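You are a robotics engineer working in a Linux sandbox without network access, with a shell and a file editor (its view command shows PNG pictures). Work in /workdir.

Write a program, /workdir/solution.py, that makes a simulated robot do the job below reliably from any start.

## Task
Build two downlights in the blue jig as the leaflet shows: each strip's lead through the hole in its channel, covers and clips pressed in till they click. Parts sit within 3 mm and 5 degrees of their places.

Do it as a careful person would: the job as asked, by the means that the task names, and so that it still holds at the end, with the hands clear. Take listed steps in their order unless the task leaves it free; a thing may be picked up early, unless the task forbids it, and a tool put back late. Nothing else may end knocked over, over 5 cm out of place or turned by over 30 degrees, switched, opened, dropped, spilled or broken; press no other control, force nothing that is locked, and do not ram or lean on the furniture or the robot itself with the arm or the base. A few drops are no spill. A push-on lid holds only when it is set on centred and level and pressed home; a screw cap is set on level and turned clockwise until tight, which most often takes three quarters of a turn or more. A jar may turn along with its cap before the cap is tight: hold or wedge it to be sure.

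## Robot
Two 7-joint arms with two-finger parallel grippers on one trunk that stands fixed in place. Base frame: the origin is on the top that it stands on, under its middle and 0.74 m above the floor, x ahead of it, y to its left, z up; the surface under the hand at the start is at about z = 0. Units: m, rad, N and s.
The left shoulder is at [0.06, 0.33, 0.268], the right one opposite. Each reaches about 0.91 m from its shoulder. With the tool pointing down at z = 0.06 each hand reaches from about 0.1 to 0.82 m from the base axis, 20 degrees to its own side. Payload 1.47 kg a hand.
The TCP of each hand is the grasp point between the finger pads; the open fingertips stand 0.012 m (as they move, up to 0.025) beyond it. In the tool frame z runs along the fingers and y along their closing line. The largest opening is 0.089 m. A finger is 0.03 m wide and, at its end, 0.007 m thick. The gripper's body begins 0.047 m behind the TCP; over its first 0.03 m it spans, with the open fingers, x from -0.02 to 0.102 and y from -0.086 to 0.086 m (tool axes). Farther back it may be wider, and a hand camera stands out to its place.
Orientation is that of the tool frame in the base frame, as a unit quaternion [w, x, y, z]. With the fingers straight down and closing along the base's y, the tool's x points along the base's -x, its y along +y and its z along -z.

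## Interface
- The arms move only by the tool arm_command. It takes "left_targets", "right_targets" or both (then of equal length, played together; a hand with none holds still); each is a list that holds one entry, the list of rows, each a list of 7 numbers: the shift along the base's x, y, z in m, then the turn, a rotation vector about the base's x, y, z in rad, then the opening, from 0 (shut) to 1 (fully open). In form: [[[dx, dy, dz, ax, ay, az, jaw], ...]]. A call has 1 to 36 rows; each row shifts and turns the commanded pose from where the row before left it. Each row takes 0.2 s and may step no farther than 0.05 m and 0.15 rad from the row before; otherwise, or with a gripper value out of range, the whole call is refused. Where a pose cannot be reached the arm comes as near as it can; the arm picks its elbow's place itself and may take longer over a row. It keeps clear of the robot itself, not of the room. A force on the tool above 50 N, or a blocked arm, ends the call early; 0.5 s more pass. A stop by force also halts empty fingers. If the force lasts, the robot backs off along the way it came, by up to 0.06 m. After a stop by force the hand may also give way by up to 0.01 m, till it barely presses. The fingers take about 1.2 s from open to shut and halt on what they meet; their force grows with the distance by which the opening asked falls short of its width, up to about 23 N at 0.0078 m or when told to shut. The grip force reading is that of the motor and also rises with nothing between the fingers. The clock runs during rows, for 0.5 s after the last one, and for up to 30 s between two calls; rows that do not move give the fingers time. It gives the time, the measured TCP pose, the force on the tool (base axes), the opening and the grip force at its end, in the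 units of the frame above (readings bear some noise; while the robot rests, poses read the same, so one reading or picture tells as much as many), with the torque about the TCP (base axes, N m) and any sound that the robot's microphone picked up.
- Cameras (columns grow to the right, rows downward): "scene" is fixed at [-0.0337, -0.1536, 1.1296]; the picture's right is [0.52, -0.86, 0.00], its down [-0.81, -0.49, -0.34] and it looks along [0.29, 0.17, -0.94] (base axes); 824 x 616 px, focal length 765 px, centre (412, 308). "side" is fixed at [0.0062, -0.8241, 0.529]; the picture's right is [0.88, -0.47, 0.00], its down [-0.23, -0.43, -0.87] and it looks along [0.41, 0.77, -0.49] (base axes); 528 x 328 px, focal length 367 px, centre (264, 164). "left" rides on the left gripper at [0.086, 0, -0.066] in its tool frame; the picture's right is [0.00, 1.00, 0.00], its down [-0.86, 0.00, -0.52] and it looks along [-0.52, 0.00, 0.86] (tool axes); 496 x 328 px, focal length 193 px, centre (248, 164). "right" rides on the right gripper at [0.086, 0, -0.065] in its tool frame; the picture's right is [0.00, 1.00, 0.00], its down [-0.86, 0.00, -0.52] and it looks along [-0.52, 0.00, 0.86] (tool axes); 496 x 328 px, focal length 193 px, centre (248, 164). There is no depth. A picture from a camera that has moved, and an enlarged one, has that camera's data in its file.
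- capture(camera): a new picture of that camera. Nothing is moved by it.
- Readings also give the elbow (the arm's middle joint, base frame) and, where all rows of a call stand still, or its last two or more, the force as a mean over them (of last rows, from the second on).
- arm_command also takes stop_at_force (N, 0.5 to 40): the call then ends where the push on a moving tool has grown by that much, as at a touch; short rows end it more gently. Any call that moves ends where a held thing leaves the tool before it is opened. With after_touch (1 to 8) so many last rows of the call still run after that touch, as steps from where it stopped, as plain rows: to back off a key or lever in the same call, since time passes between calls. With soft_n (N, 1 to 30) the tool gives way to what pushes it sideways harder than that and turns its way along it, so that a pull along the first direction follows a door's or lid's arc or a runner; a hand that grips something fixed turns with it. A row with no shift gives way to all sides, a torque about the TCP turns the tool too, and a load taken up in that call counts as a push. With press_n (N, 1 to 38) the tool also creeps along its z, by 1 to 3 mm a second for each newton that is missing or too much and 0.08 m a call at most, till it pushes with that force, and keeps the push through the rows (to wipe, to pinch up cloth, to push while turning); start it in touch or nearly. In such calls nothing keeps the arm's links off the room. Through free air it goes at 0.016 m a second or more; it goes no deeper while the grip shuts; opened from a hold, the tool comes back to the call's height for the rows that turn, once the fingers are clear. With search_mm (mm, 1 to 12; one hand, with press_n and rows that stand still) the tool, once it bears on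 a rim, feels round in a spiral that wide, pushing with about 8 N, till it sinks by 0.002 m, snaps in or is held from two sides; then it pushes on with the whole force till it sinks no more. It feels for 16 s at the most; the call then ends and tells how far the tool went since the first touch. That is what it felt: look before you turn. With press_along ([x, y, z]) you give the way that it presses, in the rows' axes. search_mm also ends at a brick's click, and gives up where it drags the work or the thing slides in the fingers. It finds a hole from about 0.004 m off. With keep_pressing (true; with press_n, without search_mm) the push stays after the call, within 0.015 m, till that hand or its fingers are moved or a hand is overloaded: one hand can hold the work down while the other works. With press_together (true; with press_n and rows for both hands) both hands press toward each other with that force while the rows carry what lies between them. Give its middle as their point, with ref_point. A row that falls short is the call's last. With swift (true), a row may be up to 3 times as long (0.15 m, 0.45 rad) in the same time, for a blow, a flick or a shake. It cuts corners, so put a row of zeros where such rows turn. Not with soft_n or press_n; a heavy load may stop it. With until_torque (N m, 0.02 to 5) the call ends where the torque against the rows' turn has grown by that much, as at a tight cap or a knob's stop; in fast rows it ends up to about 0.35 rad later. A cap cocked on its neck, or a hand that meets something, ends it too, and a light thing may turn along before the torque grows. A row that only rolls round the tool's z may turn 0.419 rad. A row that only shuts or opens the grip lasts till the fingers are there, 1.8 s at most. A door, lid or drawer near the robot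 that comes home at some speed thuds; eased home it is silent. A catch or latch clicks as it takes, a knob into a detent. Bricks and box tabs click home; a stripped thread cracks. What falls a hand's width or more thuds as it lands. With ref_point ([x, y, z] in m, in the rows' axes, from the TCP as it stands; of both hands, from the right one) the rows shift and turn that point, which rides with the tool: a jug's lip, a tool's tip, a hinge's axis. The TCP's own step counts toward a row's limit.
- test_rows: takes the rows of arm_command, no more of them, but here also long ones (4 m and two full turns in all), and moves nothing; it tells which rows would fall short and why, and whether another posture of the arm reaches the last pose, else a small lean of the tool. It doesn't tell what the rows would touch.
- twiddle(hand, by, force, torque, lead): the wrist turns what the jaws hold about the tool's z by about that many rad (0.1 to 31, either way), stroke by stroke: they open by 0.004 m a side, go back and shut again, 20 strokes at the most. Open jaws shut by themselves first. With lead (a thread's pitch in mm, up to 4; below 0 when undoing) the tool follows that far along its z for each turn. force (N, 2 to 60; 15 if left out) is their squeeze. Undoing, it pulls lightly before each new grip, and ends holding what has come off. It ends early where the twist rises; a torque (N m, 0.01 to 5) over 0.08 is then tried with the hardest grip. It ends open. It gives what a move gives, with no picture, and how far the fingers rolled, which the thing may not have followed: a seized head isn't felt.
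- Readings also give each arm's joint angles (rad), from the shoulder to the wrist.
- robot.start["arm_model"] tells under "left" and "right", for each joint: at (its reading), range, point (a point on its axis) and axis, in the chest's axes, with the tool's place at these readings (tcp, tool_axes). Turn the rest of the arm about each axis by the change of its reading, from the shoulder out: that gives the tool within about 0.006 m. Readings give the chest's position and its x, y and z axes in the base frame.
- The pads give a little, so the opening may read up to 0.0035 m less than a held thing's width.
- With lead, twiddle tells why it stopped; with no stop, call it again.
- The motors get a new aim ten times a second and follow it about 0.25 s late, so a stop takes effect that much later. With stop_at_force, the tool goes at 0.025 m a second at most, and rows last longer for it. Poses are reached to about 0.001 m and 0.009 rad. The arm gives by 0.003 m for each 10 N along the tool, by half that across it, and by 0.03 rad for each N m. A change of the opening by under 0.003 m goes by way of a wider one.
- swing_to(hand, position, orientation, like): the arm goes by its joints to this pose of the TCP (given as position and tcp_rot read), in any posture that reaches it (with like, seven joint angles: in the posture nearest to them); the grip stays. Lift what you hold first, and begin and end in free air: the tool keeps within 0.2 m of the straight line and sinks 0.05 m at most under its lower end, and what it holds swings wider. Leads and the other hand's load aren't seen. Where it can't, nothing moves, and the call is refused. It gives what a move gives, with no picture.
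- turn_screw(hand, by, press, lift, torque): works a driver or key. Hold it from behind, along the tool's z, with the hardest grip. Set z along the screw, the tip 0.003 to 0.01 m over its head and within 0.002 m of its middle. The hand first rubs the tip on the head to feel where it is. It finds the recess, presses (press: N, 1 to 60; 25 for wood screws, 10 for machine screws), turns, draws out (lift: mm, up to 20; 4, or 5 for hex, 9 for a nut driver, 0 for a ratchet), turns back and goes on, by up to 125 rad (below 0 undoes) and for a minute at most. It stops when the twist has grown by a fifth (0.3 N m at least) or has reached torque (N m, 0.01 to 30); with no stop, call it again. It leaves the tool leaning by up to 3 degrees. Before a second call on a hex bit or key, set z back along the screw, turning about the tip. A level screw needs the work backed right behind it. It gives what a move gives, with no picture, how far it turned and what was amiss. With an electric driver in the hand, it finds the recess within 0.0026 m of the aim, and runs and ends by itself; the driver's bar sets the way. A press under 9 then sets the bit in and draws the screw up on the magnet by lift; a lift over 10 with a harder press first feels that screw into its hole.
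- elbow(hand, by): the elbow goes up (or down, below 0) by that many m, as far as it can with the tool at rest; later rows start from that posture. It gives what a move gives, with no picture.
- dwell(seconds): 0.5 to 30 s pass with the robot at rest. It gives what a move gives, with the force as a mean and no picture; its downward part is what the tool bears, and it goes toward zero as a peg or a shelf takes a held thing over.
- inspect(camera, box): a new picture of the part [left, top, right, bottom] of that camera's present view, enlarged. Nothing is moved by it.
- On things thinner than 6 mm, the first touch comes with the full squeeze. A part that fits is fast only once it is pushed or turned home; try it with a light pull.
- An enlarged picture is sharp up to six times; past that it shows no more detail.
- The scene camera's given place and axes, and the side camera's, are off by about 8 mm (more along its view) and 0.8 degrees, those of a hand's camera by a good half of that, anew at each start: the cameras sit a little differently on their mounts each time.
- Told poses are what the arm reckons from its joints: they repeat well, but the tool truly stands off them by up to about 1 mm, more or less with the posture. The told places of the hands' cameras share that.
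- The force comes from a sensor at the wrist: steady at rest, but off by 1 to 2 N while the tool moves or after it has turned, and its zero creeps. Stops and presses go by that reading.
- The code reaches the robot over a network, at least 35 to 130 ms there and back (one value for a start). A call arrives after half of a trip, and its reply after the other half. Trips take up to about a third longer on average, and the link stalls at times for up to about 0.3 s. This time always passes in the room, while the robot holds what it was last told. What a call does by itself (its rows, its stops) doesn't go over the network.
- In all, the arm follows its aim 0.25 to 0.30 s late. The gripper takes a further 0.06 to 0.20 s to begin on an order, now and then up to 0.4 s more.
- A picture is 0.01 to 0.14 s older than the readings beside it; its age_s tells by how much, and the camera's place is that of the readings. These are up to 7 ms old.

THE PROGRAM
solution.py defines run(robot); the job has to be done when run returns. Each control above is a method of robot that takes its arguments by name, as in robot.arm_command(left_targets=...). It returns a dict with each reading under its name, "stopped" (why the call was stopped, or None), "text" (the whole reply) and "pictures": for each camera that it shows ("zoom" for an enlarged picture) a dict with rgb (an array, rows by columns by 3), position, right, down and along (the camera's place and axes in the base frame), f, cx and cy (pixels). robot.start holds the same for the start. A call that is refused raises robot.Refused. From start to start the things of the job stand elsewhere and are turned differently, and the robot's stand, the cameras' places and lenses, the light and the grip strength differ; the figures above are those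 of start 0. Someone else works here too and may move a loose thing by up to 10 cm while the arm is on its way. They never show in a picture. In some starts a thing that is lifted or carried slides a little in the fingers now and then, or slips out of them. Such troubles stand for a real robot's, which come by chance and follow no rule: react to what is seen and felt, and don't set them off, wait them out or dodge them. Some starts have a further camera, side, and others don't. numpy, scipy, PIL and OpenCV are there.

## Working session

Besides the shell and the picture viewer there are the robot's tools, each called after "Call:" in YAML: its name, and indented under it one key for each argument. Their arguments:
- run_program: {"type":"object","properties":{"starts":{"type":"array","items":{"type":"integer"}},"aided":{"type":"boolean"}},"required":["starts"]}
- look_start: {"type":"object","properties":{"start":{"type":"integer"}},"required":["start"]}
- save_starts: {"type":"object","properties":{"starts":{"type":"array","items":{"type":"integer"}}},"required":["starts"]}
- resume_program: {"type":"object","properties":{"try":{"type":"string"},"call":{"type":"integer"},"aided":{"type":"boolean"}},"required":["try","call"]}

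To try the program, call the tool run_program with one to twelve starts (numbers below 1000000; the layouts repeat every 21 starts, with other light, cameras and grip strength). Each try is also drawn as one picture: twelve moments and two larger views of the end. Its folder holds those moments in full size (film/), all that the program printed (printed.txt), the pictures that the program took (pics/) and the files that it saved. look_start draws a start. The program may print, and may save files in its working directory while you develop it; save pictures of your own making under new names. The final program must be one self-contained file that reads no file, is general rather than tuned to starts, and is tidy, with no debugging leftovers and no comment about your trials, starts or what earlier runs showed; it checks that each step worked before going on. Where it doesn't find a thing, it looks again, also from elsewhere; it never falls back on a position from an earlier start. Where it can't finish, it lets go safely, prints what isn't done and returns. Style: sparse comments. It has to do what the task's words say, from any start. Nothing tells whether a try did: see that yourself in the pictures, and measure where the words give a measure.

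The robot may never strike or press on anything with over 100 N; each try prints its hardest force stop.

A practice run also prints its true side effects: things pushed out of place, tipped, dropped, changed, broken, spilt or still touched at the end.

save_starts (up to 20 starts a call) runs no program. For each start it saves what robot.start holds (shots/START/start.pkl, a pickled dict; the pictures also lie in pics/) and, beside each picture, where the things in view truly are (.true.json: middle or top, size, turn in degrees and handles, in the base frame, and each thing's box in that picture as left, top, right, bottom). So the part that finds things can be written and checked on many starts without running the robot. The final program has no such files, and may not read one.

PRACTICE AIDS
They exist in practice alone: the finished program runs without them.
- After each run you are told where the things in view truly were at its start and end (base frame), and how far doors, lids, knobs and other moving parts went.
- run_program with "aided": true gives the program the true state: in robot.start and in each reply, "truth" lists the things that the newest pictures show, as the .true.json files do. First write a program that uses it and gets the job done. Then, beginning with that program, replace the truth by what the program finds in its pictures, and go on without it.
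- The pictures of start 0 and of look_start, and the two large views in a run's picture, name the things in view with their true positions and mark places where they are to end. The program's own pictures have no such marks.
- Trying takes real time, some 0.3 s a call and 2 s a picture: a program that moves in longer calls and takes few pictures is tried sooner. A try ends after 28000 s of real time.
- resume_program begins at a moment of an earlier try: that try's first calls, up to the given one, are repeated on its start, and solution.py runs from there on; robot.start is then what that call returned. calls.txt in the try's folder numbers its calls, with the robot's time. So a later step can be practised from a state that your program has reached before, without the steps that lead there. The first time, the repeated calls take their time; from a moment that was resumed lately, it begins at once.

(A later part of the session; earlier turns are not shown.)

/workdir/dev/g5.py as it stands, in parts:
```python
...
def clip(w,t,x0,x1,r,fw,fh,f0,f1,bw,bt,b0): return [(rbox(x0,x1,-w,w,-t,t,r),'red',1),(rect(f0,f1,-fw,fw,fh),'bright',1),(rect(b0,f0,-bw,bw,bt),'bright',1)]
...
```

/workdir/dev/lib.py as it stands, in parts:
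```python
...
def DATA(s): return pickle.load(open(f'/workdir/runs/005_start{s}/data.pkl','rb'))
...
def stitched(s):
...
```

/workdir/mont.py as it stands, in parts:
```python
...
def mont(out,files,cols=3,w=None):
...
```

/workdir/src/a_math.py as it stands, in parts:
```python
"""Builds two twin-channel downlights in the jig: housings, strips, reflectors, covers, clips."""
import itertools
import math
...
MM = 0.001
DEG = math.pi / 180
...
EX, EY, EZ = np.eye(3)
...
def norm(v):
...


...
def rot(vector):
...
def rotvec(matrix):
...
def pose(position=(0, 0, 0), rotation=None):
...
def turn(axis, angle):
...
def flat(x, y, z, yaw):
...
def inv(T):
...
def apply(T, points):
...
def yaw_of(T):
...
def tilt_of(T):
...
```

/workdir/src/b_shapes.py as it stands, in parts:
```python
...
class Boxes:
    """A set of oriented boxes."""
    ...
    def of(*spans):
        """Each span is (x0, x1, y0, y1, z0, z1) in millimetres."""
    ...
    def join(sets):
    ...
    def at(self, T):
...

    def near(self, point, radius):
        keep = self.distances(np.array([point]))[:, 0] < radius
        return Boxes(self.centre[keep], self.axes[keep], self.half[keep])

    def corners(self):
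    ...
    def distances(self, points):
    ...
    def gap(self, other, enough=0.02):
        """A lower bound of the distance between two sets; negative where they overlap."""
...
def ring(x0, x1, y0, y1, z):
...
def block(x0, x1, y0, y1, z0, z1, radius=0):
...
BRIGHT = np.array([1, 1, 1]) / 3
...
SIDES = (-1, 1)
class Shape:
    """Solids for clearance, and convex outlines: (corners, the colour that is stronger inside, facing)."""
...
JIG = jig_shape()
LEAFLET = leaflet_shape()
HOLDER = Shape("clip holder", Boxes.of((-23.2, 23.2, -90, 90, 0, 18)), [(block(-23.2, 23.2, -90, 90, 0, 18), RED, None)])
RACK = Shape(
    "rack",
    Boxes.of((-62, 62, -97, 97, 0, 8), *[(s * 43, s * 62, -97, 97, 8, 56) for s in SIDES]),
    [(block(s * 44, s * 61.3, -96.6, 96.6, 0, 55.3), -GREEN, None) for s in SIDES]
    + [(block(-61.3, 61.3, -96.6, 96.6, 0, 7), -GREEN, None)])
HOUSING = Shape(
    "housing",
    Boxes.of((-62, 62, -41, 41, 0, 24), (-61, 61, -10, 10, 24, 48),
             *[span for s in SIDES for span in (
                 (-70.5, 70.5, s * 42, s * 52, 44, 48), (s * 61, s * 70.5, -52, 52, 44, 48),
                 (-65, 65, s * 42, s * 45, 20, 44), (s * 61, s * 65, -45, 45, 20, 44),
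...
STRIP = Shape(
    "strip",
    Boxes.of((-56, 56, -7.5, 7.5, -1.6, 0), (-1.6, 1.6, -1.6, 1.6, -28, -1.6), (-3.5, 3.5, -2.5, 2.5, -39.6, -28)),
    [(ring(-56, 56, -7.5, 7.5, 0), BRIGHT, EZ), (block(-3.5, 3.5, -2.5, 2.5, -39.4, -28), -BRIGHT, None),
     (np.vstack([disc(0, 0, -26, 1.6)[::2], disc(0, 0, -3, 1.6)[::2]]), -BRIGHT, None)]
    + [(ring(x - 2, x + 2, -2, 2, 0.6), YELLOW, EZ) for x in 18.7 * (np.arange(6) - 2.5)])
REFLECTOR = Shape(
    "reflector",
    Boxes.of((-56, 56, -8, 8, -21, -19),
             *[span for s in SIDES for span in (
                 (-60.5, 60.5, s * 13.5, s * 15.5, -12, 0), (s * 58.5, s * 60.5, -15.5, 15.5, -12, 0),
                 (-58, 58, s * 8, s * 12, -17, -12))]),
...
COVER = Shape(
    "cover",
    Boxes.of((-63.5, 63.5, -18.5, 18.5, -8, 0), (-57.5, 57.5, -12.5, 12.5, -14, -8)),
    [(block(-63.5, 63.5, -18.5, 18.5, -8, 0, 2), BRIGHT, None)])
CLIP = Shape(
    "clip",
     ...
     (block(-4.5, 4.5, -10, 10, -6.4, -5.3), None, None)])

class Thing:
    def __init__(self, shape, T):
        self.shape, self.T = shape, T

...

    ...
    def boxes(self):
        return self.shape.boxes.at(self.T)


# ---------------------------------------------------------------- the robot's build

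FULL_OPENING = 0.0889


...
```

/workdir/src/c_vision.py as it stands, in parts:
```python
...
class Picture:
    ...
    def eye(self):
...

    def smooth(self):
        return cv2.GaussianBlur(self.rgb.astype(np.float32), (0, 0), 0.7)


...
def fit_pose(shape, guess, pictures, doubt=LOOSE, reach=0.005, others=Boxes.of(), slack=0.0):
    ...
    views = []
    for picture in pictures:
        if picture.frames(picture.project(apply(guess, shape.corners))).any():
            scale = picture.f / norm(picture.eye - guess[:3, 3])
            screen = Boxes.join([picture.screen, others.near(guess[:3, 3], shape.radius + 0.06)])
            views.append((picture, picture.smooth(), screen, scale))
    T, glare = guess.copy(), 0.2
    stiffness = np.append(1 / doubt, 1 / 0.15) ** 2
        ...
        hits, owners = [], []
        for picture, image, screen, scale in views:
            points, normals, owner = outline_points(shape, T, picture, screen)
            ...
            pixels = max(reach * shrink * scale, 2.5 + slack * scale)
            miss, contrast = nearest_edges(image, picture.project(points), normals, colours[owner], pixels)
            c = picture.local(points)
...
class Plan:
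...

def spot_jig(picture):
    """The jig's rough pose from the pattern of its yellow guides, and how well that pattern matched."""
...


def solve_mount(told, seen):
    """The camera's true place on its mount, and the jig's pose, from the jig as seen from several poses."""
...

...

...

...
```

View /workdir/v/a.png

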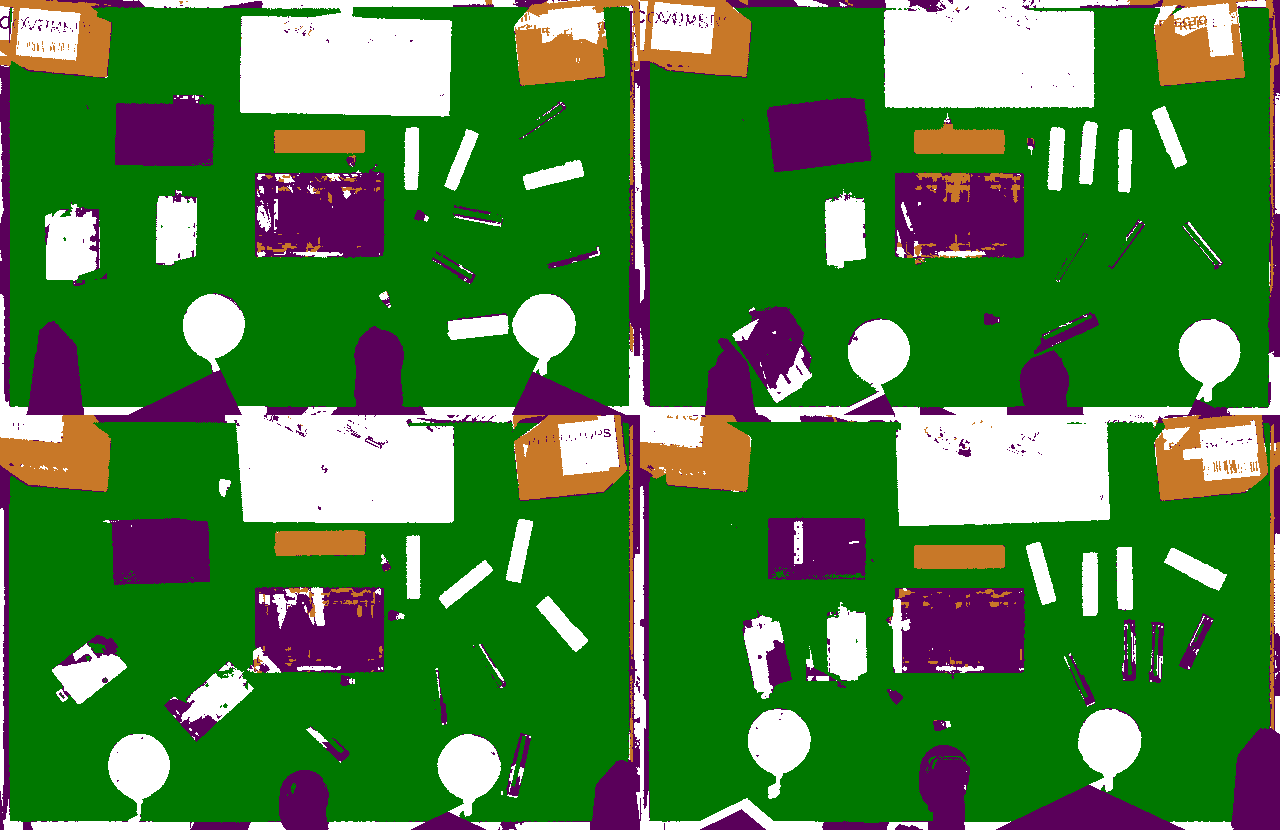

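View /workdir/v/b.png

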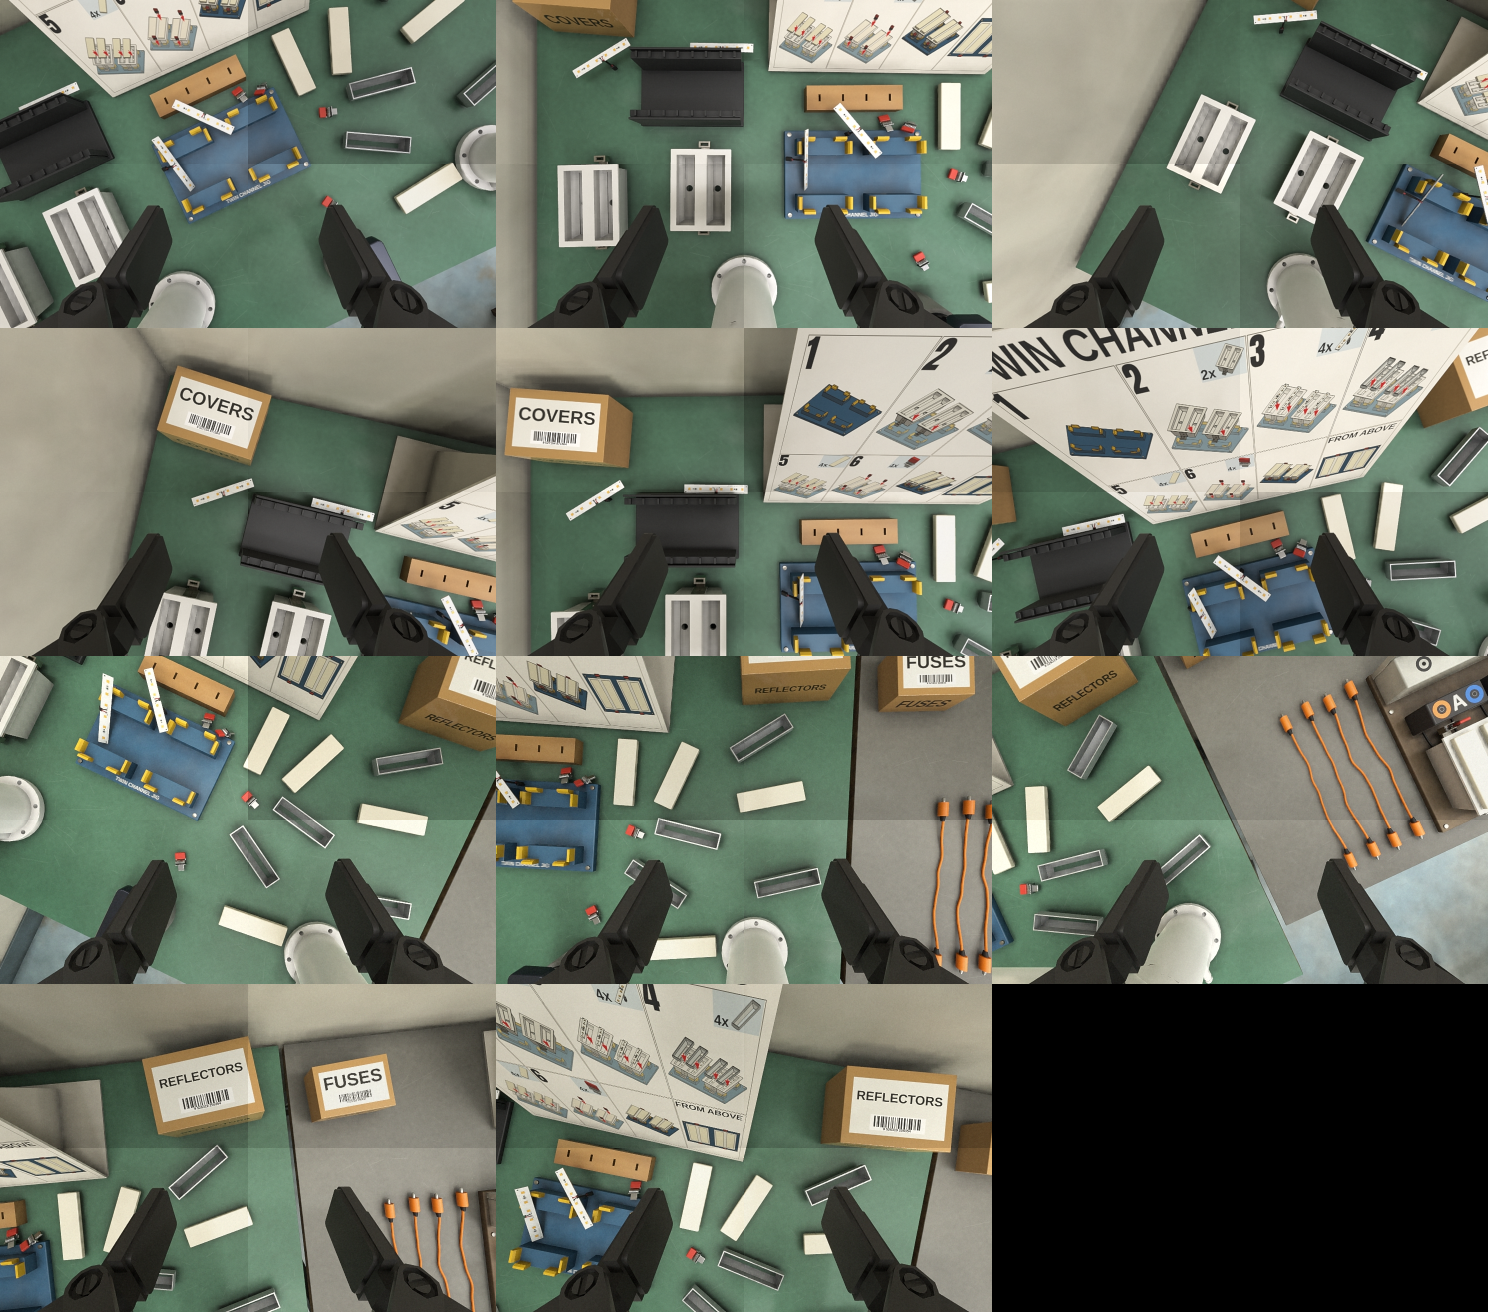

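```bash
cd /workdir && python3 - <<'E'
s=open('/workdir/src/c_vision.py').read()
i=s.index('def spot_jig'); tail=s[i:]; s=s[:i].rstrip()+'\n'
s=s.replace('''    def smooth(self):
        return cv2.GaussianBlur(self.rgb.astype(np.float32), (0, 0), 0.7)
''','''    def ground(self, uv, height=0.0):
        rays = self.rays(uv)
        return self.eye + rays * (height - self.eye[2]) / np.minimum(rays[..., 2:], -0.01)

    def around(self, points, border):
        """The part of the picture round some points, smoothed."""
        uv = self.project(points)
        low = np.clip(uv.min(0) - border, 0, self.size - 8).astype(int)
        high = np.clip(uv.max(0) + border, low + 8, self.size).astype(int)
        part = copy.copy(self)
        part.rgb = cv2.GaussianBlur(self.rgb[low[1]:high[1], low[0]:high[0]].astype(np.float32), (0, 0), 0.7)
        part.middle, part.size = self.middle - low, high - low
        return part
''')
s=s.replace('''    for picture in pictures:
        if picture.frames(picture.project(apply(guess, shape.corners))).any():
            scale = picture.f / norm(picture.eye - guess[:3, 3])
            screen = Boxes.join([picture.screen, others.near(guess[:3, 3], shape.radius + 0.06)])
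            views.append((picture, picture.smooth(), screen, scale))
''','''    corners = apply(guess, shape.corners)
    for picture in pictures:
        if picture.frames(picture.project(corners)).any():
            scale = picture.f / max(picture.local(guess[:3, 3])[2], 0.03)
            screen = Boxes.join([picture.screen, others]).before(picture.eye, guess[:3, 3], shape.radius + reach)
            views.append((picture.around(corners, 12 + 2.5 * reach * scale), screen, scale))
''')
s=s.replace("for picture, image, screen, scale in views:","for picture, screen, scale in views:").replace("nearest_edges(image, picture.project","nearest_edges(picture.rgb, picture.project")
open('/workdir/src/c_vision.py','w').write(s)
s=open('/workdir/src/a_math.py').read().replace('import itertools','import copy\nimport itertools'); open('/workdir/src/a_math.py','w').write(s)
s=open('/workdir/src/b_shapes.py').read()
s=s.replace('''    def near(self, point, radius):
        keep = self.distances(np.array([point]))[:, 0] < radius
        return Boxes(self.centre[keep], self.axes[keep], self.half[keep])
''','''    def only(self, keep):
        return Boxes(self.centre[keep], self.axes[keep], self.half[keep])

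    def near(self, point, radius):
        return self.only(self.distances(np.array([point]))[:, 0] < radius)

    def before(self, eye, point, radius):
        """Those that may hide a part of a ball from the eye."""
        share = np.linspace(0, 1, 25)
        return self.only((self.distances(eye + np.outer(share, point - eye)) < radius * share + 0.01).any(1))
''')
s=s.replace("[(ring(-56, 56, -7.5, 7.5, 0), BRIGHT, EZ),","[(block(-56, 56, -7.5, 7.5, -1.6, 0), BRIGHT, None),")
open('/workdir/src/b_shapes.py','w').write(s)
j=tail.index('def solve_mount')
open('/workdir/src/d_find.py','w').write('''

# ---------------------------------------------------------------- finding things

'''+tail[:j]+'''def solve_mount(pictures, fits):
    """A camera's true place on its mount, and the jig's pose, from the jig as seen from several sides."""
    seen = [inv(picture.T) @ fit.T for picture, fit in zip(pictures, fits)]
    weights = [np.linalg.cholesky(fit.firmness / len(fit.hits)).T for fit in fits]

    def unpack(x):
        return pose(x[:3], rot(x[3:6])), flat(*x[6:8], 0, x[8])

    def misses(x):
        mount, jig = unpack(x)
        errors = [inv(picture.told @ mount @ view) @ jig for picture, view in zip(pictures, seen)]
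        return np.ravel([w @ [*e[:3, 3], *rotvec(e[:3, :3])] for w, e in zip(weights, errors)]
                        + [0.1 * x[:6] / spread(6, 0.5)])

    x = np.array([0, 0, 0, 0, 0, 0, *fits[0].T[:2, 3], yaw_of(fits[0].T)])
    for _ in range(4):
        J = np.column_stack([(misses(x + d) - misses(x)) / 1e-5 for d in np.eye(9) * 1e-5])
        x -= np.linalg.lstsq(J, misses(x), rcond=None)[0]
    return unpack(x)


def channels(rgb):
    return cv2.split(cv2.blur(rgb, (3, 3)).astype(np.float32))


def is_mat(r, g, b):
    return (g > 1.15 * r + 1) & (g > 1.06 * b + 1)


def is_red(r, g, b):
    return (r > 1.75 * g + 5) & (r > 1.7 * b + 5)


def mat_corners(picture):
    """The least and greatest x and y at which a picture shows the bench's mat."""
    plan = Plan((-0.3, -1), (1.1, 1.1), 0.004)
    mat = tidy_mask(plan.view(picture, 0, is_mat(*channels(picture.rgb)).astype(np.uint8)), drop=7)
    cells = [blob[:, 0] for blob in blobs(mat) if cv2.contourArea(blob) > 300]
    return [plan.place(end(np.vstack(cells), 0)) for end in (np.min, np.max)] if cells else []


def solids(things):
    return Boxes.join(thing.boxes for thing in things)


def best_views(shape, T, pictures, count=4):
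    corners = apply(T, shape.corners)
    worth = [p.shows(corners).mean() ** 2 * p.f / norm(p.eye - T[:3, 3]) ** 2 for p in pictures]
    return [pictures[i] for i in np.argsort(worth)[::-1][:count] if worth[i] > 0]


def find_furniture(pictures, low, high):
    """The leaflet, rack, clip holder and cartons, by the colour of the places where no picture shows mat."""
    plan = Plan(low, high, 0.002)
    votes = 0
    for picture in pictures:
        r, g, b = channels(picture.rgb)
        mat = is_mat(r, g, b)
        level = np.median(g[mat]) if mat.any() else 120
        brown = (r > 1.2 * g) & (r < 1.8 * g) & (g > 1.25 * b)
        masks = mat, (np.maximum(r, b) < 0.6 * level) & ~brown, brown, np.minimum(r, b) > 1.1 * level, b > 1.3 * r
        votes = votes + np.array([plan.view(picture, 0, mask.astype(np.uint8)) for mask in masks])
    colour = np.where(votes[0] > 0, 0, votes.argmax(0))
    dark, brown, white = ([plan.rectangle(c) for c in blobs(tidy_mask(colour == i, 5, 17))] for i in (1, 2, 3))
    found = []
    for shape, patches, size in ((RACK, dark, (0.194, 0.122)), (HOLDER, brown, (0.18, 0.046))):
        fits = [fit_pose(shape, T, best_views(shape, T, pictures), STANDING, 0.012)
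                for middle, *sides, angle in patches if norm(np.subtract(sides, size)) < 0.04
                for T in [flat(*middle, 0, angle % math.pi - 90 * DEG)]]
        found += [Thing(shape, fit.T) for fit in sorted(fits, key=lambda fit: fit.support)[-1:]]
    for middle, length, width, angle in white[:1]:
        if length > 0.35:
            found.append(Thing(LEAFLET, flat(*middle, 0, angle % math.pi - 90 * DEG) @ pose(-EX * width / 2)))
    for middle, length, width, angle in brown:
        if width > 0.07:
            x, y = length / 2 / MM, width / 2 / MM
            found.append(Thing(Shape("carton", Boxes.of((-x, x, -y, y, 0, 125))), flat(*middle, 0, angle)))
    return found


def bright_bars(picture):
    """Oblong bright patches and holes, as they fall on the bench: middle, length, width, direction."""
    white = cv2.GaussianBlur(cv2.min(picture.rgb[..., 0], picture.rgb[..., 2]), (0, 0), 0.6)
    mat = is_mat(*channels(picture.rgb))
    level = np.median(white[mat]) if mat.any() else 90
    for factor in (1.0, 1.25, 1.5, 1.75, 2.05):
        for contour in cv2.findContours((white > factor * level).astype(np.uint8), cv2.RETR_LIST,
                                        cv2.CHAIN_APPROX_SIMPLE)[0]:
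            if max(cv2.boundingRect(contour)[2:]) < 50:
                continue
            hull = (picture.ground(cv2.convexHull(contour)[:, 0])[:, :2] / MM).astype(np.float32)
            middle, length, width, angle = Plan((0, 0), (0, 0), MM).rectangle(hull)
            if 0.105 < length < 0.19 and cv2.contourArea(hull) * MM ** 2 > 0.85 * length * (width - 2 * MM):
                yield middle, length, width, angle


# What a bar may be: shape, length and range of width in mm, range of height in mm, poses relative to the bar.
BARS = (
    (HOUSING, 122, (22, 37), (30, 85), [pose(EY * s * 0.026) for s in SIDES]),
    (HOUSING, 141, (98, 112), (30, 85), [pose()]),
    (COVER, 127, (33, 46), (0, 70), [pose()]),
    (REFLECTOR, 119, (22, 36), (5, 70), [pose()]),
    (STRIP, 112, (11, 19), (15, 85), [pose()]),
    (STRIP, 112, (0, 19), (-5, 70), [turn(EX, s * a * DEG) for s in SIDES for a in (50, 80)]))


def find_parts(pictures, known, inside):
    """Housings, strips, reflectors and covers that the pictures show, other than the known things."""
    bars = [(norm(bar[0] - picture.eye[:2]), picture, *bar) for picture in pictures for bar in bright_bars(picture)]
    bars.sort(key=lambda bar: bar[0])
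    found = []
    for shape, size, widths, heights, ways in BARS:
        tried = []
        for _, picture, middle, length, width, angle in bars:
            scale = size * MM / length
            place = picture.eye + scale * ([*middle, 0] - picture.eye)
            if not (widths[0] <= width * scale / MM < widths[1] and heights[0] < place[2] / MM < heights[1]):
                continue
            others = solids(known + found)
            repeats = [seen_in for seen_in, spot in tried if norm(spot - place) < 0.015]
            if not inside(place) or picture in repeats or len(repeats) > 2 or any(t.holds(place) for t in known + found):
                continue
            tried.append((picture, place))
            views = best_views(shape, flat(*place, angle), pictures)
            fits = [fit_pose(shape, flat(*place, angle) @ way, views, others=others) for way in ways]
            fit = max(fits, key=lambda fit: fit.support)
            if fit.support > 0.5:
                fit = fit_pose(shape, fit.T, views, reach=0.002, others=others)
            DEBUG(shape.name, place, fit, shape.boxes.at(fit.T).gap(others))
            if fit.support > 0.7 and shape.boxes.at(fit.T).gap(others) > -0.004:
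                found.append(Thing(shape, fit.T))
    return found
''')
s=open('/workdir/src/b_shapes.py').read()
s=s.replace('''        return self.shape.boxes.at(self.T)
''','''        return self.shape.boxes.at(self.T)

    def holds(self, point):
        """Whether this is a part and the point lies within its bounds, or nearly."""
        local, corners = apply(inv(self.T), point), self.shape.corners
        return self.shape in PARTS and (np.abs(local - np.clip(local, corners.min(0), corners.max(0))) < 0.01).all()
''').replace('''

class Thing:''','''PARTS = {HOUSING: 2, STRIP: 4, REFLECTOR: 4, COVER: 4, CLIP: 4}


class Thing:''')
open('/workdir/src/b_shapes.py','w').write(s)
E
cat >> dev/lib.py <<'E'
def DEBUG(*a): pass
def draw(p,things,box=False):
    im=np.clip(p.rgb,0,255).astype('u1')[...,::-1].copy()
    for t in things:
        if box or not t.shape.outlines:
            for c in t.boxes.corners().reshape(-1,8,3):
                if (p.local(c)[:,2]>0.01).all():
                    u=(p.project(c)*16).astype(int)
                    for i in range(8):
                        for k in (1,2,4):
                            if not i&k: cv2.line(im,tuple(u[i].tolist()),tuple(u[i|k].tolist()),(0,255,255),1,cv2.LINE_AA,4)
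        else:
            for u in p.project(outline_points(t.shape,t.T,p,p.screen)[0]): cv2.circle(im,(int(u[0]*16),int(u[1]*16)),10,(255,0,255),-1,cv2.LINE_AA,4)
    return im
def centre(t): c=t.shape.corners; return apply(t.T,(c.min(0)+c.max(0))/2)
def alltruth(s):
    T={}
    for d in DATA(s):
        for t in d['truth'] or []: T[(t['name'],tuple(np.round(t['centre'],2)))]=t
    return list(T.values())
E
cat > /tmp/a.py <<'E'
exec(open('/workdir/dev/lib.py').read())
def DEBUG(n,p,f,g):
    if f.support<0.85 or g<-0.002: print('   ',n,p.round(3),round(f.support,2),round(f.share([0]),2),f.T[:3,3].round(3),round(tilt_of(f.T)/DEG),round(g,4))
for s in map(int,sys.argv[1:]):
    ps,J=stitched(s); t0=time.time()
    c=np.array([x for p in ps for x in mat_corners(p)]); lo,hi=c.min(0),c.max(0)
    F=[Thing(JIG,J)]+find_furniture(ps,lo,hi); t1=time.time()
    P=find_parts(ps,F,lambda p:(p[:2]>lo).all() and (p[:2]<hi).all()); t2=time.time()
    print(s,[t.shape.name for t in F],[sum(t.shape is k for t in P) for k in PARTS],round(t1-t0,1),round(t2-t1,1))
    for t in alltruth(s):
        n=t['name'].split()[-1]; c=[x for x in P if x.shape.name==n]
        if not c: continue
        x=min(c,key=lambda x:norm(centre(x)-t['centre'])); e=(centre(x)-t['centre'])*1000; dt=tilt_of(x.T)/DEG-t['tilt']
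        if norm(e)>2.5 or abs(dt)>3: print('  OFF',n,t['centre'],t['tilt'],e.round(1),round(dt,1))
mont('v/a.png',[draw(p,F,True) for p in (ps[3],ps[-2])],1,None)
E
python3 /tmp/a.py 21 26
```

```text
    housing [0.23  0.571 0.049] 0.23 0.3 [0.229 0.593 0.053] 3 0.02
    housing [0.255 0.377 0.049] 0.16 0.16 [0.251 0.407 0.049] 4 0.02
    housing [0.229 0.623 0.049] 0.23 0.3 [0.229 0.593 0.053] 3 0.02
    housing [0.255 0.429 0.049] 0.18 0.17 [0.251 0.408 0.049] 4 0.02
    housing [0.255 0.43  0.049] 0.18 0.17 [0.251 0.408 0.049] 4 0.02
    housing [ 0.395 -0.069  0.03 ] 0.09 0.12 [ 0.396 -0.041  0.031] 0 0.0071
    housing [ 0.379 -0.16   0.033] 0.1 0.11 [ 0.369 -0.184  0.034] 2 0.02
    housing [ 0.38  -0.057  0.032] 0.1 0.09 [ 0.38  -0.082  0.033] 2 0.02
    housing [ 0.348 -0.33   0.036] 0.08 0.03 [ 0.371 -0.325  0.039] 2 0.02
    housing [0.23  0.571 0.047] 0.24 0.21 [0.23  0.555 0.047] 13 0.02
    housing [ 0.38  -0.152  0.03 ] 0.07 0.08 [ 0.391 -0.128  0.031] 1 0.0195
    housing [0.229 0.623 0.047] 0.23 0.29 [0.228 0.595 0.049] 2 0.02
    housing [0.256 0.43  0.048] 0.18 0.15 [0.252 0.402 0.047] 1 0.02
    housing [ 0.383 -0.045  0.032] 0.13 0.19 [ 0.38  -0.074  0.033] 1 0.02
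    housing [0.511 0.217 0.062] 0.09 0.12 [0.537 0.212 0.061] 0 -0.054
    housing [0.229 0.597 0.052] 0.23 0.3 [0.229 0.593 0.053] 3 0.02
    housing [0.232 0.594 0.07 ] 0.13 0.13 [0.231 0.597 0.064] 1 0.02
    housing [0.257 0.402 0.051] 0.15 0.12 [0.259 0.407 0.05 ] 3 0.02
    housing [0.253 0.405 0.052] 0.13 0.08 [0.251 0.401 0.053] 3 0.02
    housing [ 0.063 -0.345  0.049] 0.08 0.11 [ 0.063 -0.342  0.046] 4 0.02
    housing [0.233 0.589 0.058] 0.16 0.1 [0.23  0.588 0.058] 2 0.02
    housing [0.255 0.4   0.051] 0.19 0.27 [0.252 0.398 0.051] 2 0.02
    cover [0.23  0.573 0.036] 0.45 0.45 [0.231 0.569 0.043] 21 0.02
    cover [ 0.179 -0.14   0.005] 0.35 0.35 [ 0.181 -0.142  0.004] 6 0.02
    cover [0.253 0.379 0.035] 0.21 0.21 [0.25  0.375 0.032] 15 0.02
    cover [0.229 0.627 0.035] 0.37 0.37 [0.236 0.619 0.044] 10 0.02
    cover [ 0.28  -0.198  0.005] 0.47 0.47 [ 0.277 -0.198  0.005] 10 0.02
    cover [ 0.463 -0.318  0.007] 0.47 0.47 [ 0.461 -0.321  0.016] 15 0.02
    cover [ 0.278 -0.19   0.008] 0.62 0.62 [ 0.282 -0.191  0.016] 31 0.0163
    cover [0.253 0.434 0.036] 0.44 0.44 [0.251 0.432 0.032] 4 0.02
    cover [0.256 0.425 0.035] 0.39 0.39 [0.252 0.427 0.037] 5 0.02
    cover [ 0.47  -0.323  0.007] 0.4 0.4 [ 0.473 -0.322  0.007] 24 0.02
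    cover [ 0.463 -0.33   0.005] 0.24 0.24 [ 0.466 -0.327  0.008] 6 0.02
    cover [ 0.061 -0.192  0.014] 0.63 0.63 [ 0.06  -0.193  0.015] 0 0.02
    cover [ 0.269 -0.195  0.006] 0.36 0.36 [ 0.272 -0.196  0.01 ] 4 0.02
    cover [ 0.177 -0.15   0.005] 0.37 0.37 [ 0.174 -0.152  0.003] 1 0.02
    cover [ 0.056 -0.192  0.006] 0.64 0.64 [ 0.06  -0.193  0.015] 0 0.02
    cover [0.227 0.581 0.033] 0.38 0.38 [0.219 0.583 0.025] 1 0.02
    cover [ 0.278 -0.207  0.005] 0.4 0.4 [ 0.275 -0.21   0.004] 4 0.0169
    cover [ 0.472 -0.316  0.005] 0.47 0.47 [ 0.466 -0.315  0.007] 13 0.02
    cover [ 0.476 -0.333  0.002] 0.44 0.44 [ 0.478 -0.332  0.005] 19 0.0166
    cover [0.226 0.635 0.033] 0.29 0.29 [0.223 0.637 0.036] 5 0.02
    cover [ 0.06  -0.192  0.015] 0.57 0.57 [ 0.058 -0.193  0.015] 5 0.02
    cover [0.256 0.443 0.034] 0.33 0.33 [0.251 0.443 0.034] 1 0.02
    cover [ 0.267 -0.206  0.006] 0.29 0.29 [ 0.27  -0.205  0.009] 3 0.02
    cover [ 0.462 -0.34   0.006] 0.21 0.21 [ 0.463 -0.34  -0.   ] 6 0.02
    reflector [0.229 0.571 0.057] 0.37 0.09 [0.231 0.569 0.056] 5 0.02
    reflector [ 0.353 -0.343  0.035] 0.15 0.24 [ 0.353 -0.344  0.035] 9 -0.0055
    reflector [0.256 0.376 0.057] 0.27 0.06 [0.256 0.375 0.053] 2 0.02
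    reflector [0.228 0.621 0.057] 0.38 0.3 [0.231 0.621 0.06 ] 14 0.02
    reflector [ 0.277 -0.191  0.03 ] 1.0 1.0 [ 0.278 -0.194  0.019] 2 -0.004
    reflector [ 0.395 -0.162  0.036] 0.15 0.24 [ 0.392 -0.164  0.029] 5 -0.0046
    reflector [ 0.279 -0.197  0.032] 0.99 0.99 [ 0.278 -0.194  0.018] 3 -0.0059
    reflector [0.256 0.427 0.057] 0.29 0.22 [0.257 0.428 0.055] 15 0.02
    reflector [0.254 0.432 0.057] 0.3 0.16 [0.255 0.431 0.059] 11 0.02
    reflector [ 0.396 -0.07   0.036] 0.15 0.26 [ 0.395 -0.069  0.034] 5 -0.0045
    reflector [ 0.378 -0.068  0.039] 0.15 0.27 [ 0.378 -0.069  0.04 ] 4 0.0012
    reflector [ 0.383 -0.172  0.035] 0.16 0.18 [ 0.381 -0.172  0.035] 18 -0.002
    reflector [ 0.366 -0.351  0.038] 0.14 0.23 [ 0.367 -0.35   0.04 ] 16 -0.001
    reflector [ 0.375 -0.159  0.042] 0.13 0.16 [ 0.376 -0.16   0.043] 6 0.0025
    reflector [ 0.395 -0.055  0.037] 0.18 0.24 [ 0.396 -0.054  0.039] 12 0.0026
    reflector [ 0.071 -0.187  0.035] 0.23 0.43 [ 0.062 -0.191  0.018] 17 0.02
    reflector [ 0.377 -0.053  0.04 ] 0.2 0.27 [ 0.379 -0.054  0.039] 13 0.002
    reflector [ 0.348 -0.357  0.035] 0.16 0.25 [ 0.348 -0.356  0.036] 15 -0.0018
    reflector [ 0.384 -0.08   0.035] 0.18 0.25 [ 0.381 -0.079  0.034] 11 -0.0068
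    reflector [ 0.182 -0.133  0.031] 0.88 0.9 [ 0.182 -0.139  0.02 ] 0 -0.004
    reflector [ 0.072 -0.198  0.03 ] 0.27 0.51 [ 0.061 -0.201  0.014] 30 0.02
    reflector [ 0.345 -0.324  0.045] 0.14 0.24 [ 0.347 -0.325  0.042] 1 0.0049
    reflector [ 0.349 -0.333  0.033] 0.13 0.22 [ 0.35  -0.331  0.036] 3 -0.0021
    reflector [0.231 0.565 0.055] 0.25 0.06 [0.229 0.564 0.059] 13 0.02
    reflector [ 0.393 -0.148  0.035] 0.18 0.23 [ 0.395 -0.147  0.038] 6 0.0026
    reflector [ 0.376 -0.145  0.039] 0.08 0.03 [ 0.378 -0.147  0.038] 4 -0.0012
    reflector [ 0.276 -0.186  0.031] 0.38 0.4 [ 0.277 -0.189  0.03 ] 6 -0.0045
    reflector [ 0.456 -0.314  0.032] 1.0 1.0 [ 0.464 -0.322  0.021] 0 -0.0039
    reflector [0.231 0.616 0.055] 0.28 0.17 [0.229 0.619 0.053] 12 0.02
    reflector [ 0.276 -0.211  0.039] 0.8 0.8 [ 0.277 -0.202  0.021] 1 -0.0041
    reflector [ 0.071 -0.174  0.038] 0.25 0.49 [ 0.06  -0.191  0.013] 20 0.02
    reflector [0.256 0.421 0.056] 0.27 0.16 [0.256 0.421 0.057] 11 0.02
    reflector [ 0.397 -0.088  0.036] 0.12 0.13 [ 0.395 -0.087  0.036] 10 -0.0007
    reflector [ 0.378 -0.186  0.034] 0.11 0.05 [ 0.379 -0.187  0.042] 14 0.0051
    reflector [ 0.395 -0.043  0.035] 0.1 0.04 [ 0.393 -0.043  0.038] 7 -0.0016
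    reflector [ 0.381 -0.036  0.04 ] 0.11 0.08 [ 0.378 -0.039  0.046] 1 0.0104
    reflector [0.511 0.24  0.037] 0.23 0.19 [0.51  0.239 0.035] 15 -0.0196
    reflector [ 0.464 -0.311  0.031] 0.24 0.19 [ 0.462 -0.31   0.035] 6 -0.0064
    reflector [ 0.348 -0.316  0.037] 0.11 0.16 [ 0.345 -0.314  0.037] 8 -0.0014
    reflector [ 0.129 -0.008  0.008] 0.04 0.05 [ 0.127 -0.01   0.004] 5 0.02
    strip [0.507 0.367 0.038] 1.0 1.0 [0.507 0.367 0.039] 3 -0.0025
    strip [0.306 0.214 0.044] 0.34 0.36 [0.305 0.216 0.038] 14 -0.0112
    strip [0.26  0.392 0.028] 0.3 0.46 [0.259 0.393 0.03 ] 6 0.02
    strip [0.303 0.187 0.069] 0.21 0.28 [0.301 0.187 0.069] 6 0.0096
    strip [0.307 0.214 0.026] 0.44 0.56 [0.306 0.215 0.031] 56 -0.009
    strip [0.306 0.214 0.044] 0.5 0.63 [0.304 0.216 0.036] 60 -0.0021
    strip [ 0.347 -0.491  0.05 ] 0.24 0.32 [ 0.348 -0.495  0.039] 94 0.02
    strip [0.26  0.392 0.028] 0.32 0.54 [0.257 0.391 0.025] 49 0.02
    strip [0.227 0.65  0.015] 0.45 0.62 [0.225 0.656 0.008] 88 0.02
    strip [0.303 0.187 0.069] 0.21 0.28 [0.301 0.186 0.069] 71 0.02
    strip [0.564 0.295 0.037] 0.19 0.24 [0.561 0.293 0.032] 86 0.0048
    strip [ 0.602 -0.376  0.02 ] 0.0 0.0 [ 0.602 -0.376  0.02 ] 50 -0.0252
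21 ['jig', 'rack', 'clip holder', 'leaflet', 'carton', 'carton'] [0, 3, 7, 3, 0] 0.3 3.6
  OFF strip [0.508, 0.367, 0.02] 0 [-2.1 -0.1 -0.8] 3.0
  OFF strip [0.309, 0.233, 0.024] 55 [  46.6 -100.4    5.7] -54.7
  OFF cover [0.061, -0.193, 0.007] 0 [326.5  29.3   0.3] 0.6
    housing [0.302 0.369 0.051] 0.17 0.27 [0.305 0.343 0.052] 0 0.02
    housing [ 0.44 -0.16  0.03] 0.08 0.04 [ 0.442 -0.134  0.031] 1 0.02
    housing [ 0.455 -0.091  0.032] 0.07 0.15 [ 0.453 -0.118  0.035] 0 0.02
    housing [0.301 0.421 0.051] 0.18 0.22 [0.303 0.396 0.055] 3 0.02
    housing [ 0.444 -0.03   0.031] 0.13 0.11 [ 0.44  -0.054  0.033] 5 0.02
    housing [0.09  0.51  0.053] 0.27 0.34 [0.079 0.543 0.058] 16 0.02
    housing [0.3   0.423 0.051] 0.16 0.17 [0.302 0.451 0.048] 3 0.02
    housing [0.062 0.553 0.05 ] 0.27 0.35 [0.079 0.543 0.058] 16 0.02
    housing [ 0.474 -0.253  0.031] 0.07 0.04 [ 0.463 -0.23   0.031] 2 0.02
    housing [ 0.424 -0.157  0.037] 0.12 0.1 [ 0.429 -0.134  0.035] 3 0.02
    housing [ 0.439 -0.089  0.036] 0.11 0.16 [ 0.445 -0.061  0.031] 2 0.02
    housing [0.302 0.37  0.048] 0.21 0.27 [0.305 0.347 0.049] 1 0.02
    housing [ 0.428 -0.029  0.036] 0.1 0.11 [ 0.429 -0.053  0.035] 2 0.02
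    housing [0.305 0.369 0.051] 0.18 0.26 [0.305 0.341 0.055] 1 0.0176
    housing [ 0.431 -0.018  0.033] 0.11 0.12 [ 0.429 -0.049  0.034] 4 0.02
    housing [0.302 0.42  0.049] 0.14 0.22 [0.303 0.393 0.051] 1 0.02
    housing [ 0.248 -0.063  0.031] 0.11 0.05 [ 0.234 -0.087  0.034] 2 0.02
    housing [ 0.441 -0.079  0.033] 0.12 0.1 [ 0.441 -0.053  0.035] 4 0.02
    housing [ 0.47  -0.242  0.032] 0.07 0.08 [ 0.46  -0.219  0.037] 4 0.02
    housing [ 0.444 -0.008  0.03 ] 0.11 0.12 [0.446 0.021 0.029] 2 -0.0054
    housing [ 0.463 -0.27   0.039] 0.06 0.08 [ 0.454 -0.241  0.037] 7 0.02
    housing [ 0.434 -0.007  0.032] 0.12 0.19 [ 0.432 -0.035  0.031] 2 0.02
    housing [ 0.444 -0.067  0.032] 0.13 0.18 [ 0.444 -0.04   0.03 ] 2 0.02
    housing [0.302 0.396 0.048] 0.11 0.15 [0.301 0.388 0.044] 8 0.02
    housing [0.306 0.392 0.069] 0.11 0.14 [0.308 0.391 0.065] 4 0.02
    housing [0.076 0.531 0.05 ] 0.26 0.34 [0.081 0.54  0.054] 13 0.02
    housing [0.304 0.395 0.05 ] 0.16 0.22 [0.303 0.396 0.055] 3 0.02
    housing [ 0.069 -0.352  0.064] 0.06 0.07 [ 0.072 -0.356  0.065] 5 0.02
    housing [0.302 0.394 0.05 ] 0.13 0.17 [0.301 0.394 0.053] 4 0.02
    cover [0.303 0.371 0.038] 0.32 0.32 [0.302 0.374 0.034] 17 0.02
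    cover [ 0.269 -0.315  0.004] 0.35 0.35 [ 0.27  -0.318  0.005] 1 0.02
    cover [ 0.247 -0.052  0.007] 0.52 0.52 [ 0.248 -0.05   0.009] 5 0.02
    cover [ 0.277 -0.143  0.05 ] 0.15 0.15 [ 0.28  -0.144  0.052] 6 0.02
    cover [ 0.272 -0.165  0.005] 0.44 0.44 [ 0.27  -0.168  0.005] 27 0.02
    cover [0.301 0.425 0.038] 0.5 0.5 [0.3   0.424 0.031] 1 0.02
    cover [ 0.268 -0.158  0.007] 0.37 0.37 [ 0.263 -0.156  0.004] 3 0.02
    cover [0.085 0.509 0.039] 0.34 0.34 [0.089 0.505 0.045] 8 0.02
    cover [0.304 0.418 0.038] 0.38 0.38 [0.303 0.42  0.036] 2 0.02
    cover [ 0.247 -0.061  0.009] 0.36 0.36 [ 0.243 -0.059  0.008] 11 0.02
    cover [0.055 0.553 0.036] 0.03 0.03 [0.051 0.551 0.039] 6 0.02
    cover [0.306 0.363 0.035] 0.39 0.39 [0.303 0.362 0.038] 20 0.02
    cover [ 0.273 -0.307  0.009] 0.28 0.28 [ 0.274 -0.307  0.012] 1 0.02
    cover [0.297 0.37  0.038] 0.34 0.34 [0.295 0.374 0.034] 17 0.02
    cover [ 0.273 -0.321  0.009] 0.4 0.4 [ 0.268 -0.315  0.014] 30 0.02
    cover [ 0.26  -0.163  0.005] 0.36 0.36 [ 0.263 -0.162  0.013] 6 0.02
    cover [0.294 0.424 0.035] 0.51 0.51 [0.294 0.424 0.031] 2 0.02
    cover [0.292 0.416 0.029] 0.16 0.16 [0.294 0.412 0.039] 9 0.02
    cover [ 0.245 -0.053  0.017] 0.57 0.57 [ 0.247 -0.054  0.019] 5 0.02
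    cover [ 0.261 -0.309  0.006] 0.42 0.42 [ 0.261 -0.309  0.002] 2 0.02
    cover [ 0.243 -0.043  0.005] 0.48 0.48 [ 0.241 -0.045  0.009] 5 0.02
    cover [ 0.272 -0.173  0.009] 0.27 0.27 [ 0.271 -0.169  0.011] 7 0.02
    cover [0.305 0.38  0.036] 0.42 0.42 [0.303 0.379 0.031] 19 0.02
    cover [0.304 0.434 0.036] 0.65 0.65 [0.308 0.43  0.04 ] 40 0.02
    cover [ 0.271 -0.149  0.006] 0.29 0.29 [ 0.269 -0.149  0.008] 3 0.02
    cover [ 0.257 -0.011  0.034] 0.17 0.17 [ 0.261 -0.01   0.034] 10 0.0195
    cover [ 0.473 -0.259  0.025] 0.18 0.18 [ 0.476 -0.258  0.028] 6 -0.0038
    cover [ 0.244 -0.069  0.007] 0.19 0.19 [ 0.245 -0.066  0.008] 3 0.02
    cover [ 0.273 -0.333  0.006] 0.25 0.25 [ 0.27  -0.331  0.008] 4 0.02
    cover [ 0.097 -0.067  0.003] 0.38 0.38 [ 0.097 -0.067  0.   ] 5 0.02
    cover [ 0.247 -0.035  0.007] 0.25 0.25 [ 0.244 -0.037  0.003] 3 0.02
    reflector [0.302 0.368 0.06 ] 0.28 0.22 [0.301 0.367 0.06 ] 4 0.02
    reflector [ 0.246 -0.053  0.012] 0.13 0.22 [ 0.249 -0.052  0.012] 3 0.02
    reflector [ 0.441 -0.159  0.035] 0.15 0.27 [ 0.44  -0.158  0.035] 7 -0.0061
    reflector [ 0.455 -0.092  0.036] 0.12 0.24 [ 0.454 -0.092  0.031] 4 -0.0075
    reflector [0.301 0.419 0.06 ] 0.29 0.23 [0.3   0.422 0.056] 12 0.02
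    reflector [ 0.484 -0.243  0.035] 0.18 0.36 [ 0.485 -0.249  0.016] 3 -0.0075
    reflector [ 0.445 -0.032  0.038] 0.12 0.24 [ 0.444 -0.031  0.036] 15 -0.0069
    reflector [ 0.445 -0.017  0.035] 0.22 0.31 [ 0.444 -0.017  0.037] 17 -0.0035
    reflector [0.094 0.511 0.061] 0.24 0.04 [0.092 0.51  0.056] 5 0.02
    reflector [0.298 0.426 0.06 ] 0.15 0.03 [0.299 0.428 0.061] 4 0.02
    reflector [ 0.247 -0.05   0.032] 0.3 0.3 [ 0.246 -0.049  0.035] 6 -0.0029
    reflector [ 0.484 -0.26   0.035] 0.14 0.19 [ 0.485 -0.26   0.036] 26 -0.0008
    reflector [0.065 0.553 0.058] 0.21 0.01 [0.067 0.553 0.062] 3 0.02
    reflector [ 0.47  -0.254  0.039] 0.11 0.19 [ 0.472 -0.255  0.037] 2 -0.0004
    reflector [ 0.428 -0.171  0.038] 0.17 0.17 [ 0.429 -0.17   0.037] 19 -0.0008
    reflector [ 0.455 -0.078  0.033] 0.17 0.24 [ 0.454 -0.076  0.037] 13 0.0001
    reflector [ 0.42  -0.155  0.045] 0.12 0.23 [ 0.423 -0.157  0.041] 3 0.0029
    reflector [ 0.434 -0.089  0.045] 0.16 0.3 [ 0.436 -0.09   0.042] 4 0.0034
    reflector [0.3   0.375 0.057] 0.38 0.14 [0.301 0.372 0.051] 12 0.02
    reflector [ 0.423 -0.031  0.044] 0.15 0.28 [ 0.422 -0.033  0.048] 7 0.0073
    reflector [ 0.269 -0.321  0.033] 1.0 1.0 [ 0.271 -0.314  0.021] 0 -0.0032
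    reflector [0.31  0.367 0.059] 0.31 0.28 [0.31  0.367 0.058] 11 0.02
    reflector [ 0.271 -0.307  0.033] 0.53 0.54 [ 0.27  -0.31   0.027] 1 -0.0039
    reflector [ 0.426 -0.015  0.042] 0.2 0.28 [ 0.428 -0.015  0.037] 15 -0.0028
    reflector [0.307 0.418 0.057] 0.28 0.22 [0.308 0.417 0.057] 6 0.02
    reflector [ 0.442 -0.103  0.038] 0.19 0.24 [ 0.441 -0.103  0.039] 7 0.0031
    reflector [ 0.249 -0.069  0.04 ] 0.34 0.29 [ 0.252 -0.073  0.047] 9 0.0038
    reflector [ 0.441 -0.177  0.036] 0.11 0.04 [ 0.44  -0.179  0.031] 3 -0.0053
    reflector [ 0.441 -0.146  0.035] 0.16 0.28 [ 0.443 -0.144  0.036] 7 -0.0005
    reflector [ 0.27  -0.155  0.032] 1.0 1.0 [ 0.27  -0.163  0.021] 1 -0.0041
    reflector [ 0.437 -0.074  0.041] 0.18 0.15 [ 0.442 -0.07   0.033] 4 -0.0031
    reflector [0.292 0.355 0.018] 0.16 0.01 [0.292 0.355 0.015] 13 0.02
    reflector [ 0.464 -0.238  0.041] 0.15 0.25 [ 0.466 -0.239  0.039] 10 -0.0007
    reflector [ 0.432 -0.043  0.038] 0.21 0.22 [ 0.428 -0.045  0.041] 6 0.0029
    reflector [0.448 0.026 0.036] 0.11 0.06 [0.449 0.025 0.032] 9 0.0035
    reflector [ 0.455 -0.109  0.036] 0.14 0.13 [ 0.452 -0.111  0.033] 27 -0.0001
    reflector [0.445 0.    0.039] 0.09 0.06 [0.445 0.001 0.037] 14 -0.003
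    reflector [0.3   0.409 0.061] 0.32 0.18 [0.3   0.408 0.063] 8 0.02
    reflector [ 0.484 -0.229  0.035] 0.21 0.33 [ 0.484 -0.231  0.033] 7 -0.0054
    reflector [ 0.457 -0.276  0.048] 0.16 0.3 [ 0.459 -0.275  0.046] 18 0.0078
    reflector [ 0.466 -0.267  0.037] 0.15 0.14 [ 0.465 -0.268  0.036] 27 -0.0008
    reflector [ 0.459 -0.034  0.036] 0.13 0.24 [ 0.454 -0.034  0.042] 5 0.0029
    reflector [0.43  0.002 0.04 ] 0.1 0.06 [0.43  0.002 0.039] 9 0.0004
    reflector [ 0.445 -0.05   0.037] 0.15 0.11 [ 0.446 -0.048  0.038] 9 0.0
    reflector [ 0.456 -0.06   0.038] 0.19 0.06 [ 0.456 -0.061  0.037] 18 -0.0006
    reflector [ 0.424 -0.182  0.035] 0.07 0.03 [ 0.423 -0.182  0.039] 6 0.0008
    reflector [ 0.272 -0.302  0.034] 0.52 0.54 [ 0.271 -0.309  0.027] 1 -0.005
    reflector [ 0.441 -0.057  0.041] 0.18 0.03 [ 0.442 -0.06   0.037] 18 0.0009
    reflector [ 0.444 -0.097  0.037] 0.08 0.1 [ 0.441 -0.096  0.036] 7 -0.0034
    strip [ 0.238 -0.077  0.043] 0.16 0.24 [ 0.236 -0.074  0.044] 5 0.0011
    strip [0.479 0.52  0.057] 0.95 1.0 [0.479 0.519 0.054] 1 -0.0042
    strip [0.479 0.519 0.053] 0.94 1.0 [0.479 0.519 0.054] 1 -0.0042
    strip [0.479 0.519 0.053] 0.94 1.0 [0.479 0.52  0.054] 1 -0.0042
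    strip [0.305 0.375 0.04 ] 0.26 0.42 [0.304 0.378 0.037] 14 0.02
    strip [0.303 0.436 0.028] 0.3 0.46 [0.304 0.437 0.034] 6 0.02
    strip [0.423 0.042 0.055] 0.08 0.08 [0.421 0.041 0.059] 4 0.0078
    strip [ 0.238 -0.077  0.043] 0.2 0.31 [ 0.241 -0.077  0.04 ] 65 -0.0014
    strip [0.479 0.52  0.057] 0.95 1.0 [0.479 0.519 0.054] 1 -0.0041
    strip [ 0.455 -0.113  0.032] 0.22 0.34 [ 0.45  -0.114  0.031] 66 -0.0015
    strip [0.479 0.519 0.053] 0.94 1.0 [0.479 0.519 0.054] 1 -0.0041
    strip [0.682 0.206 0.046] 0.0 0.0 [0.682 0.206 0.046] 50 -0.0513
    strip [0.648 0.333 0.034] 0.2 0.35 [0.647 0.329 0.031] 65 -0.0161
    strip [0.479 0.519 0.053] 0.94 1.0 [0.479 0.519 0.054] 1 -0.0041
    strip [ 0.292 -0.316  0.038] 0.31 0.48 [ 0.29  -0.319  0.029] 70 -0.0014
    strip [0.305 0.375 0.04 ] 0.3 0.41 [0.302 0.376 0.04 ] 91 0.02
    strip [0.506 0.044 0.059] 0.24 0.36 [0.505 0.044 0.06 ] 69 0.02
    strip [0.303 0.436 0.028] 0.53 0.68 [0.303 0.435 0.03 ] 103 0.02
    strip [0.423 0.042 0.055] 0.18 0.14 [0.424 0.044 0.055] 77 0.0102
    strip [ 0.445 -0.089  0.057] 0.09 0.12 [ 0.447 -0.09   0.055] 89 0.02
26 ['jig', 'rack', 'clip holder', 'leaflet', 'carton', 'carton'] [0, 2, 5, 4, 0] 0.3 4.4
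  OFF strip [0.478, 0.52, 0.034] 0 [ 42.1  81.7 -14. ] 0.4
  OFF strip [0.5, 0.385, 0.013] 82 [-171.4 -104.9   16.7] -80.5
  OFF cover [0.441, -0.024, 0.007] 0 [ 0.3 -0.3  2.9] 4.0
```

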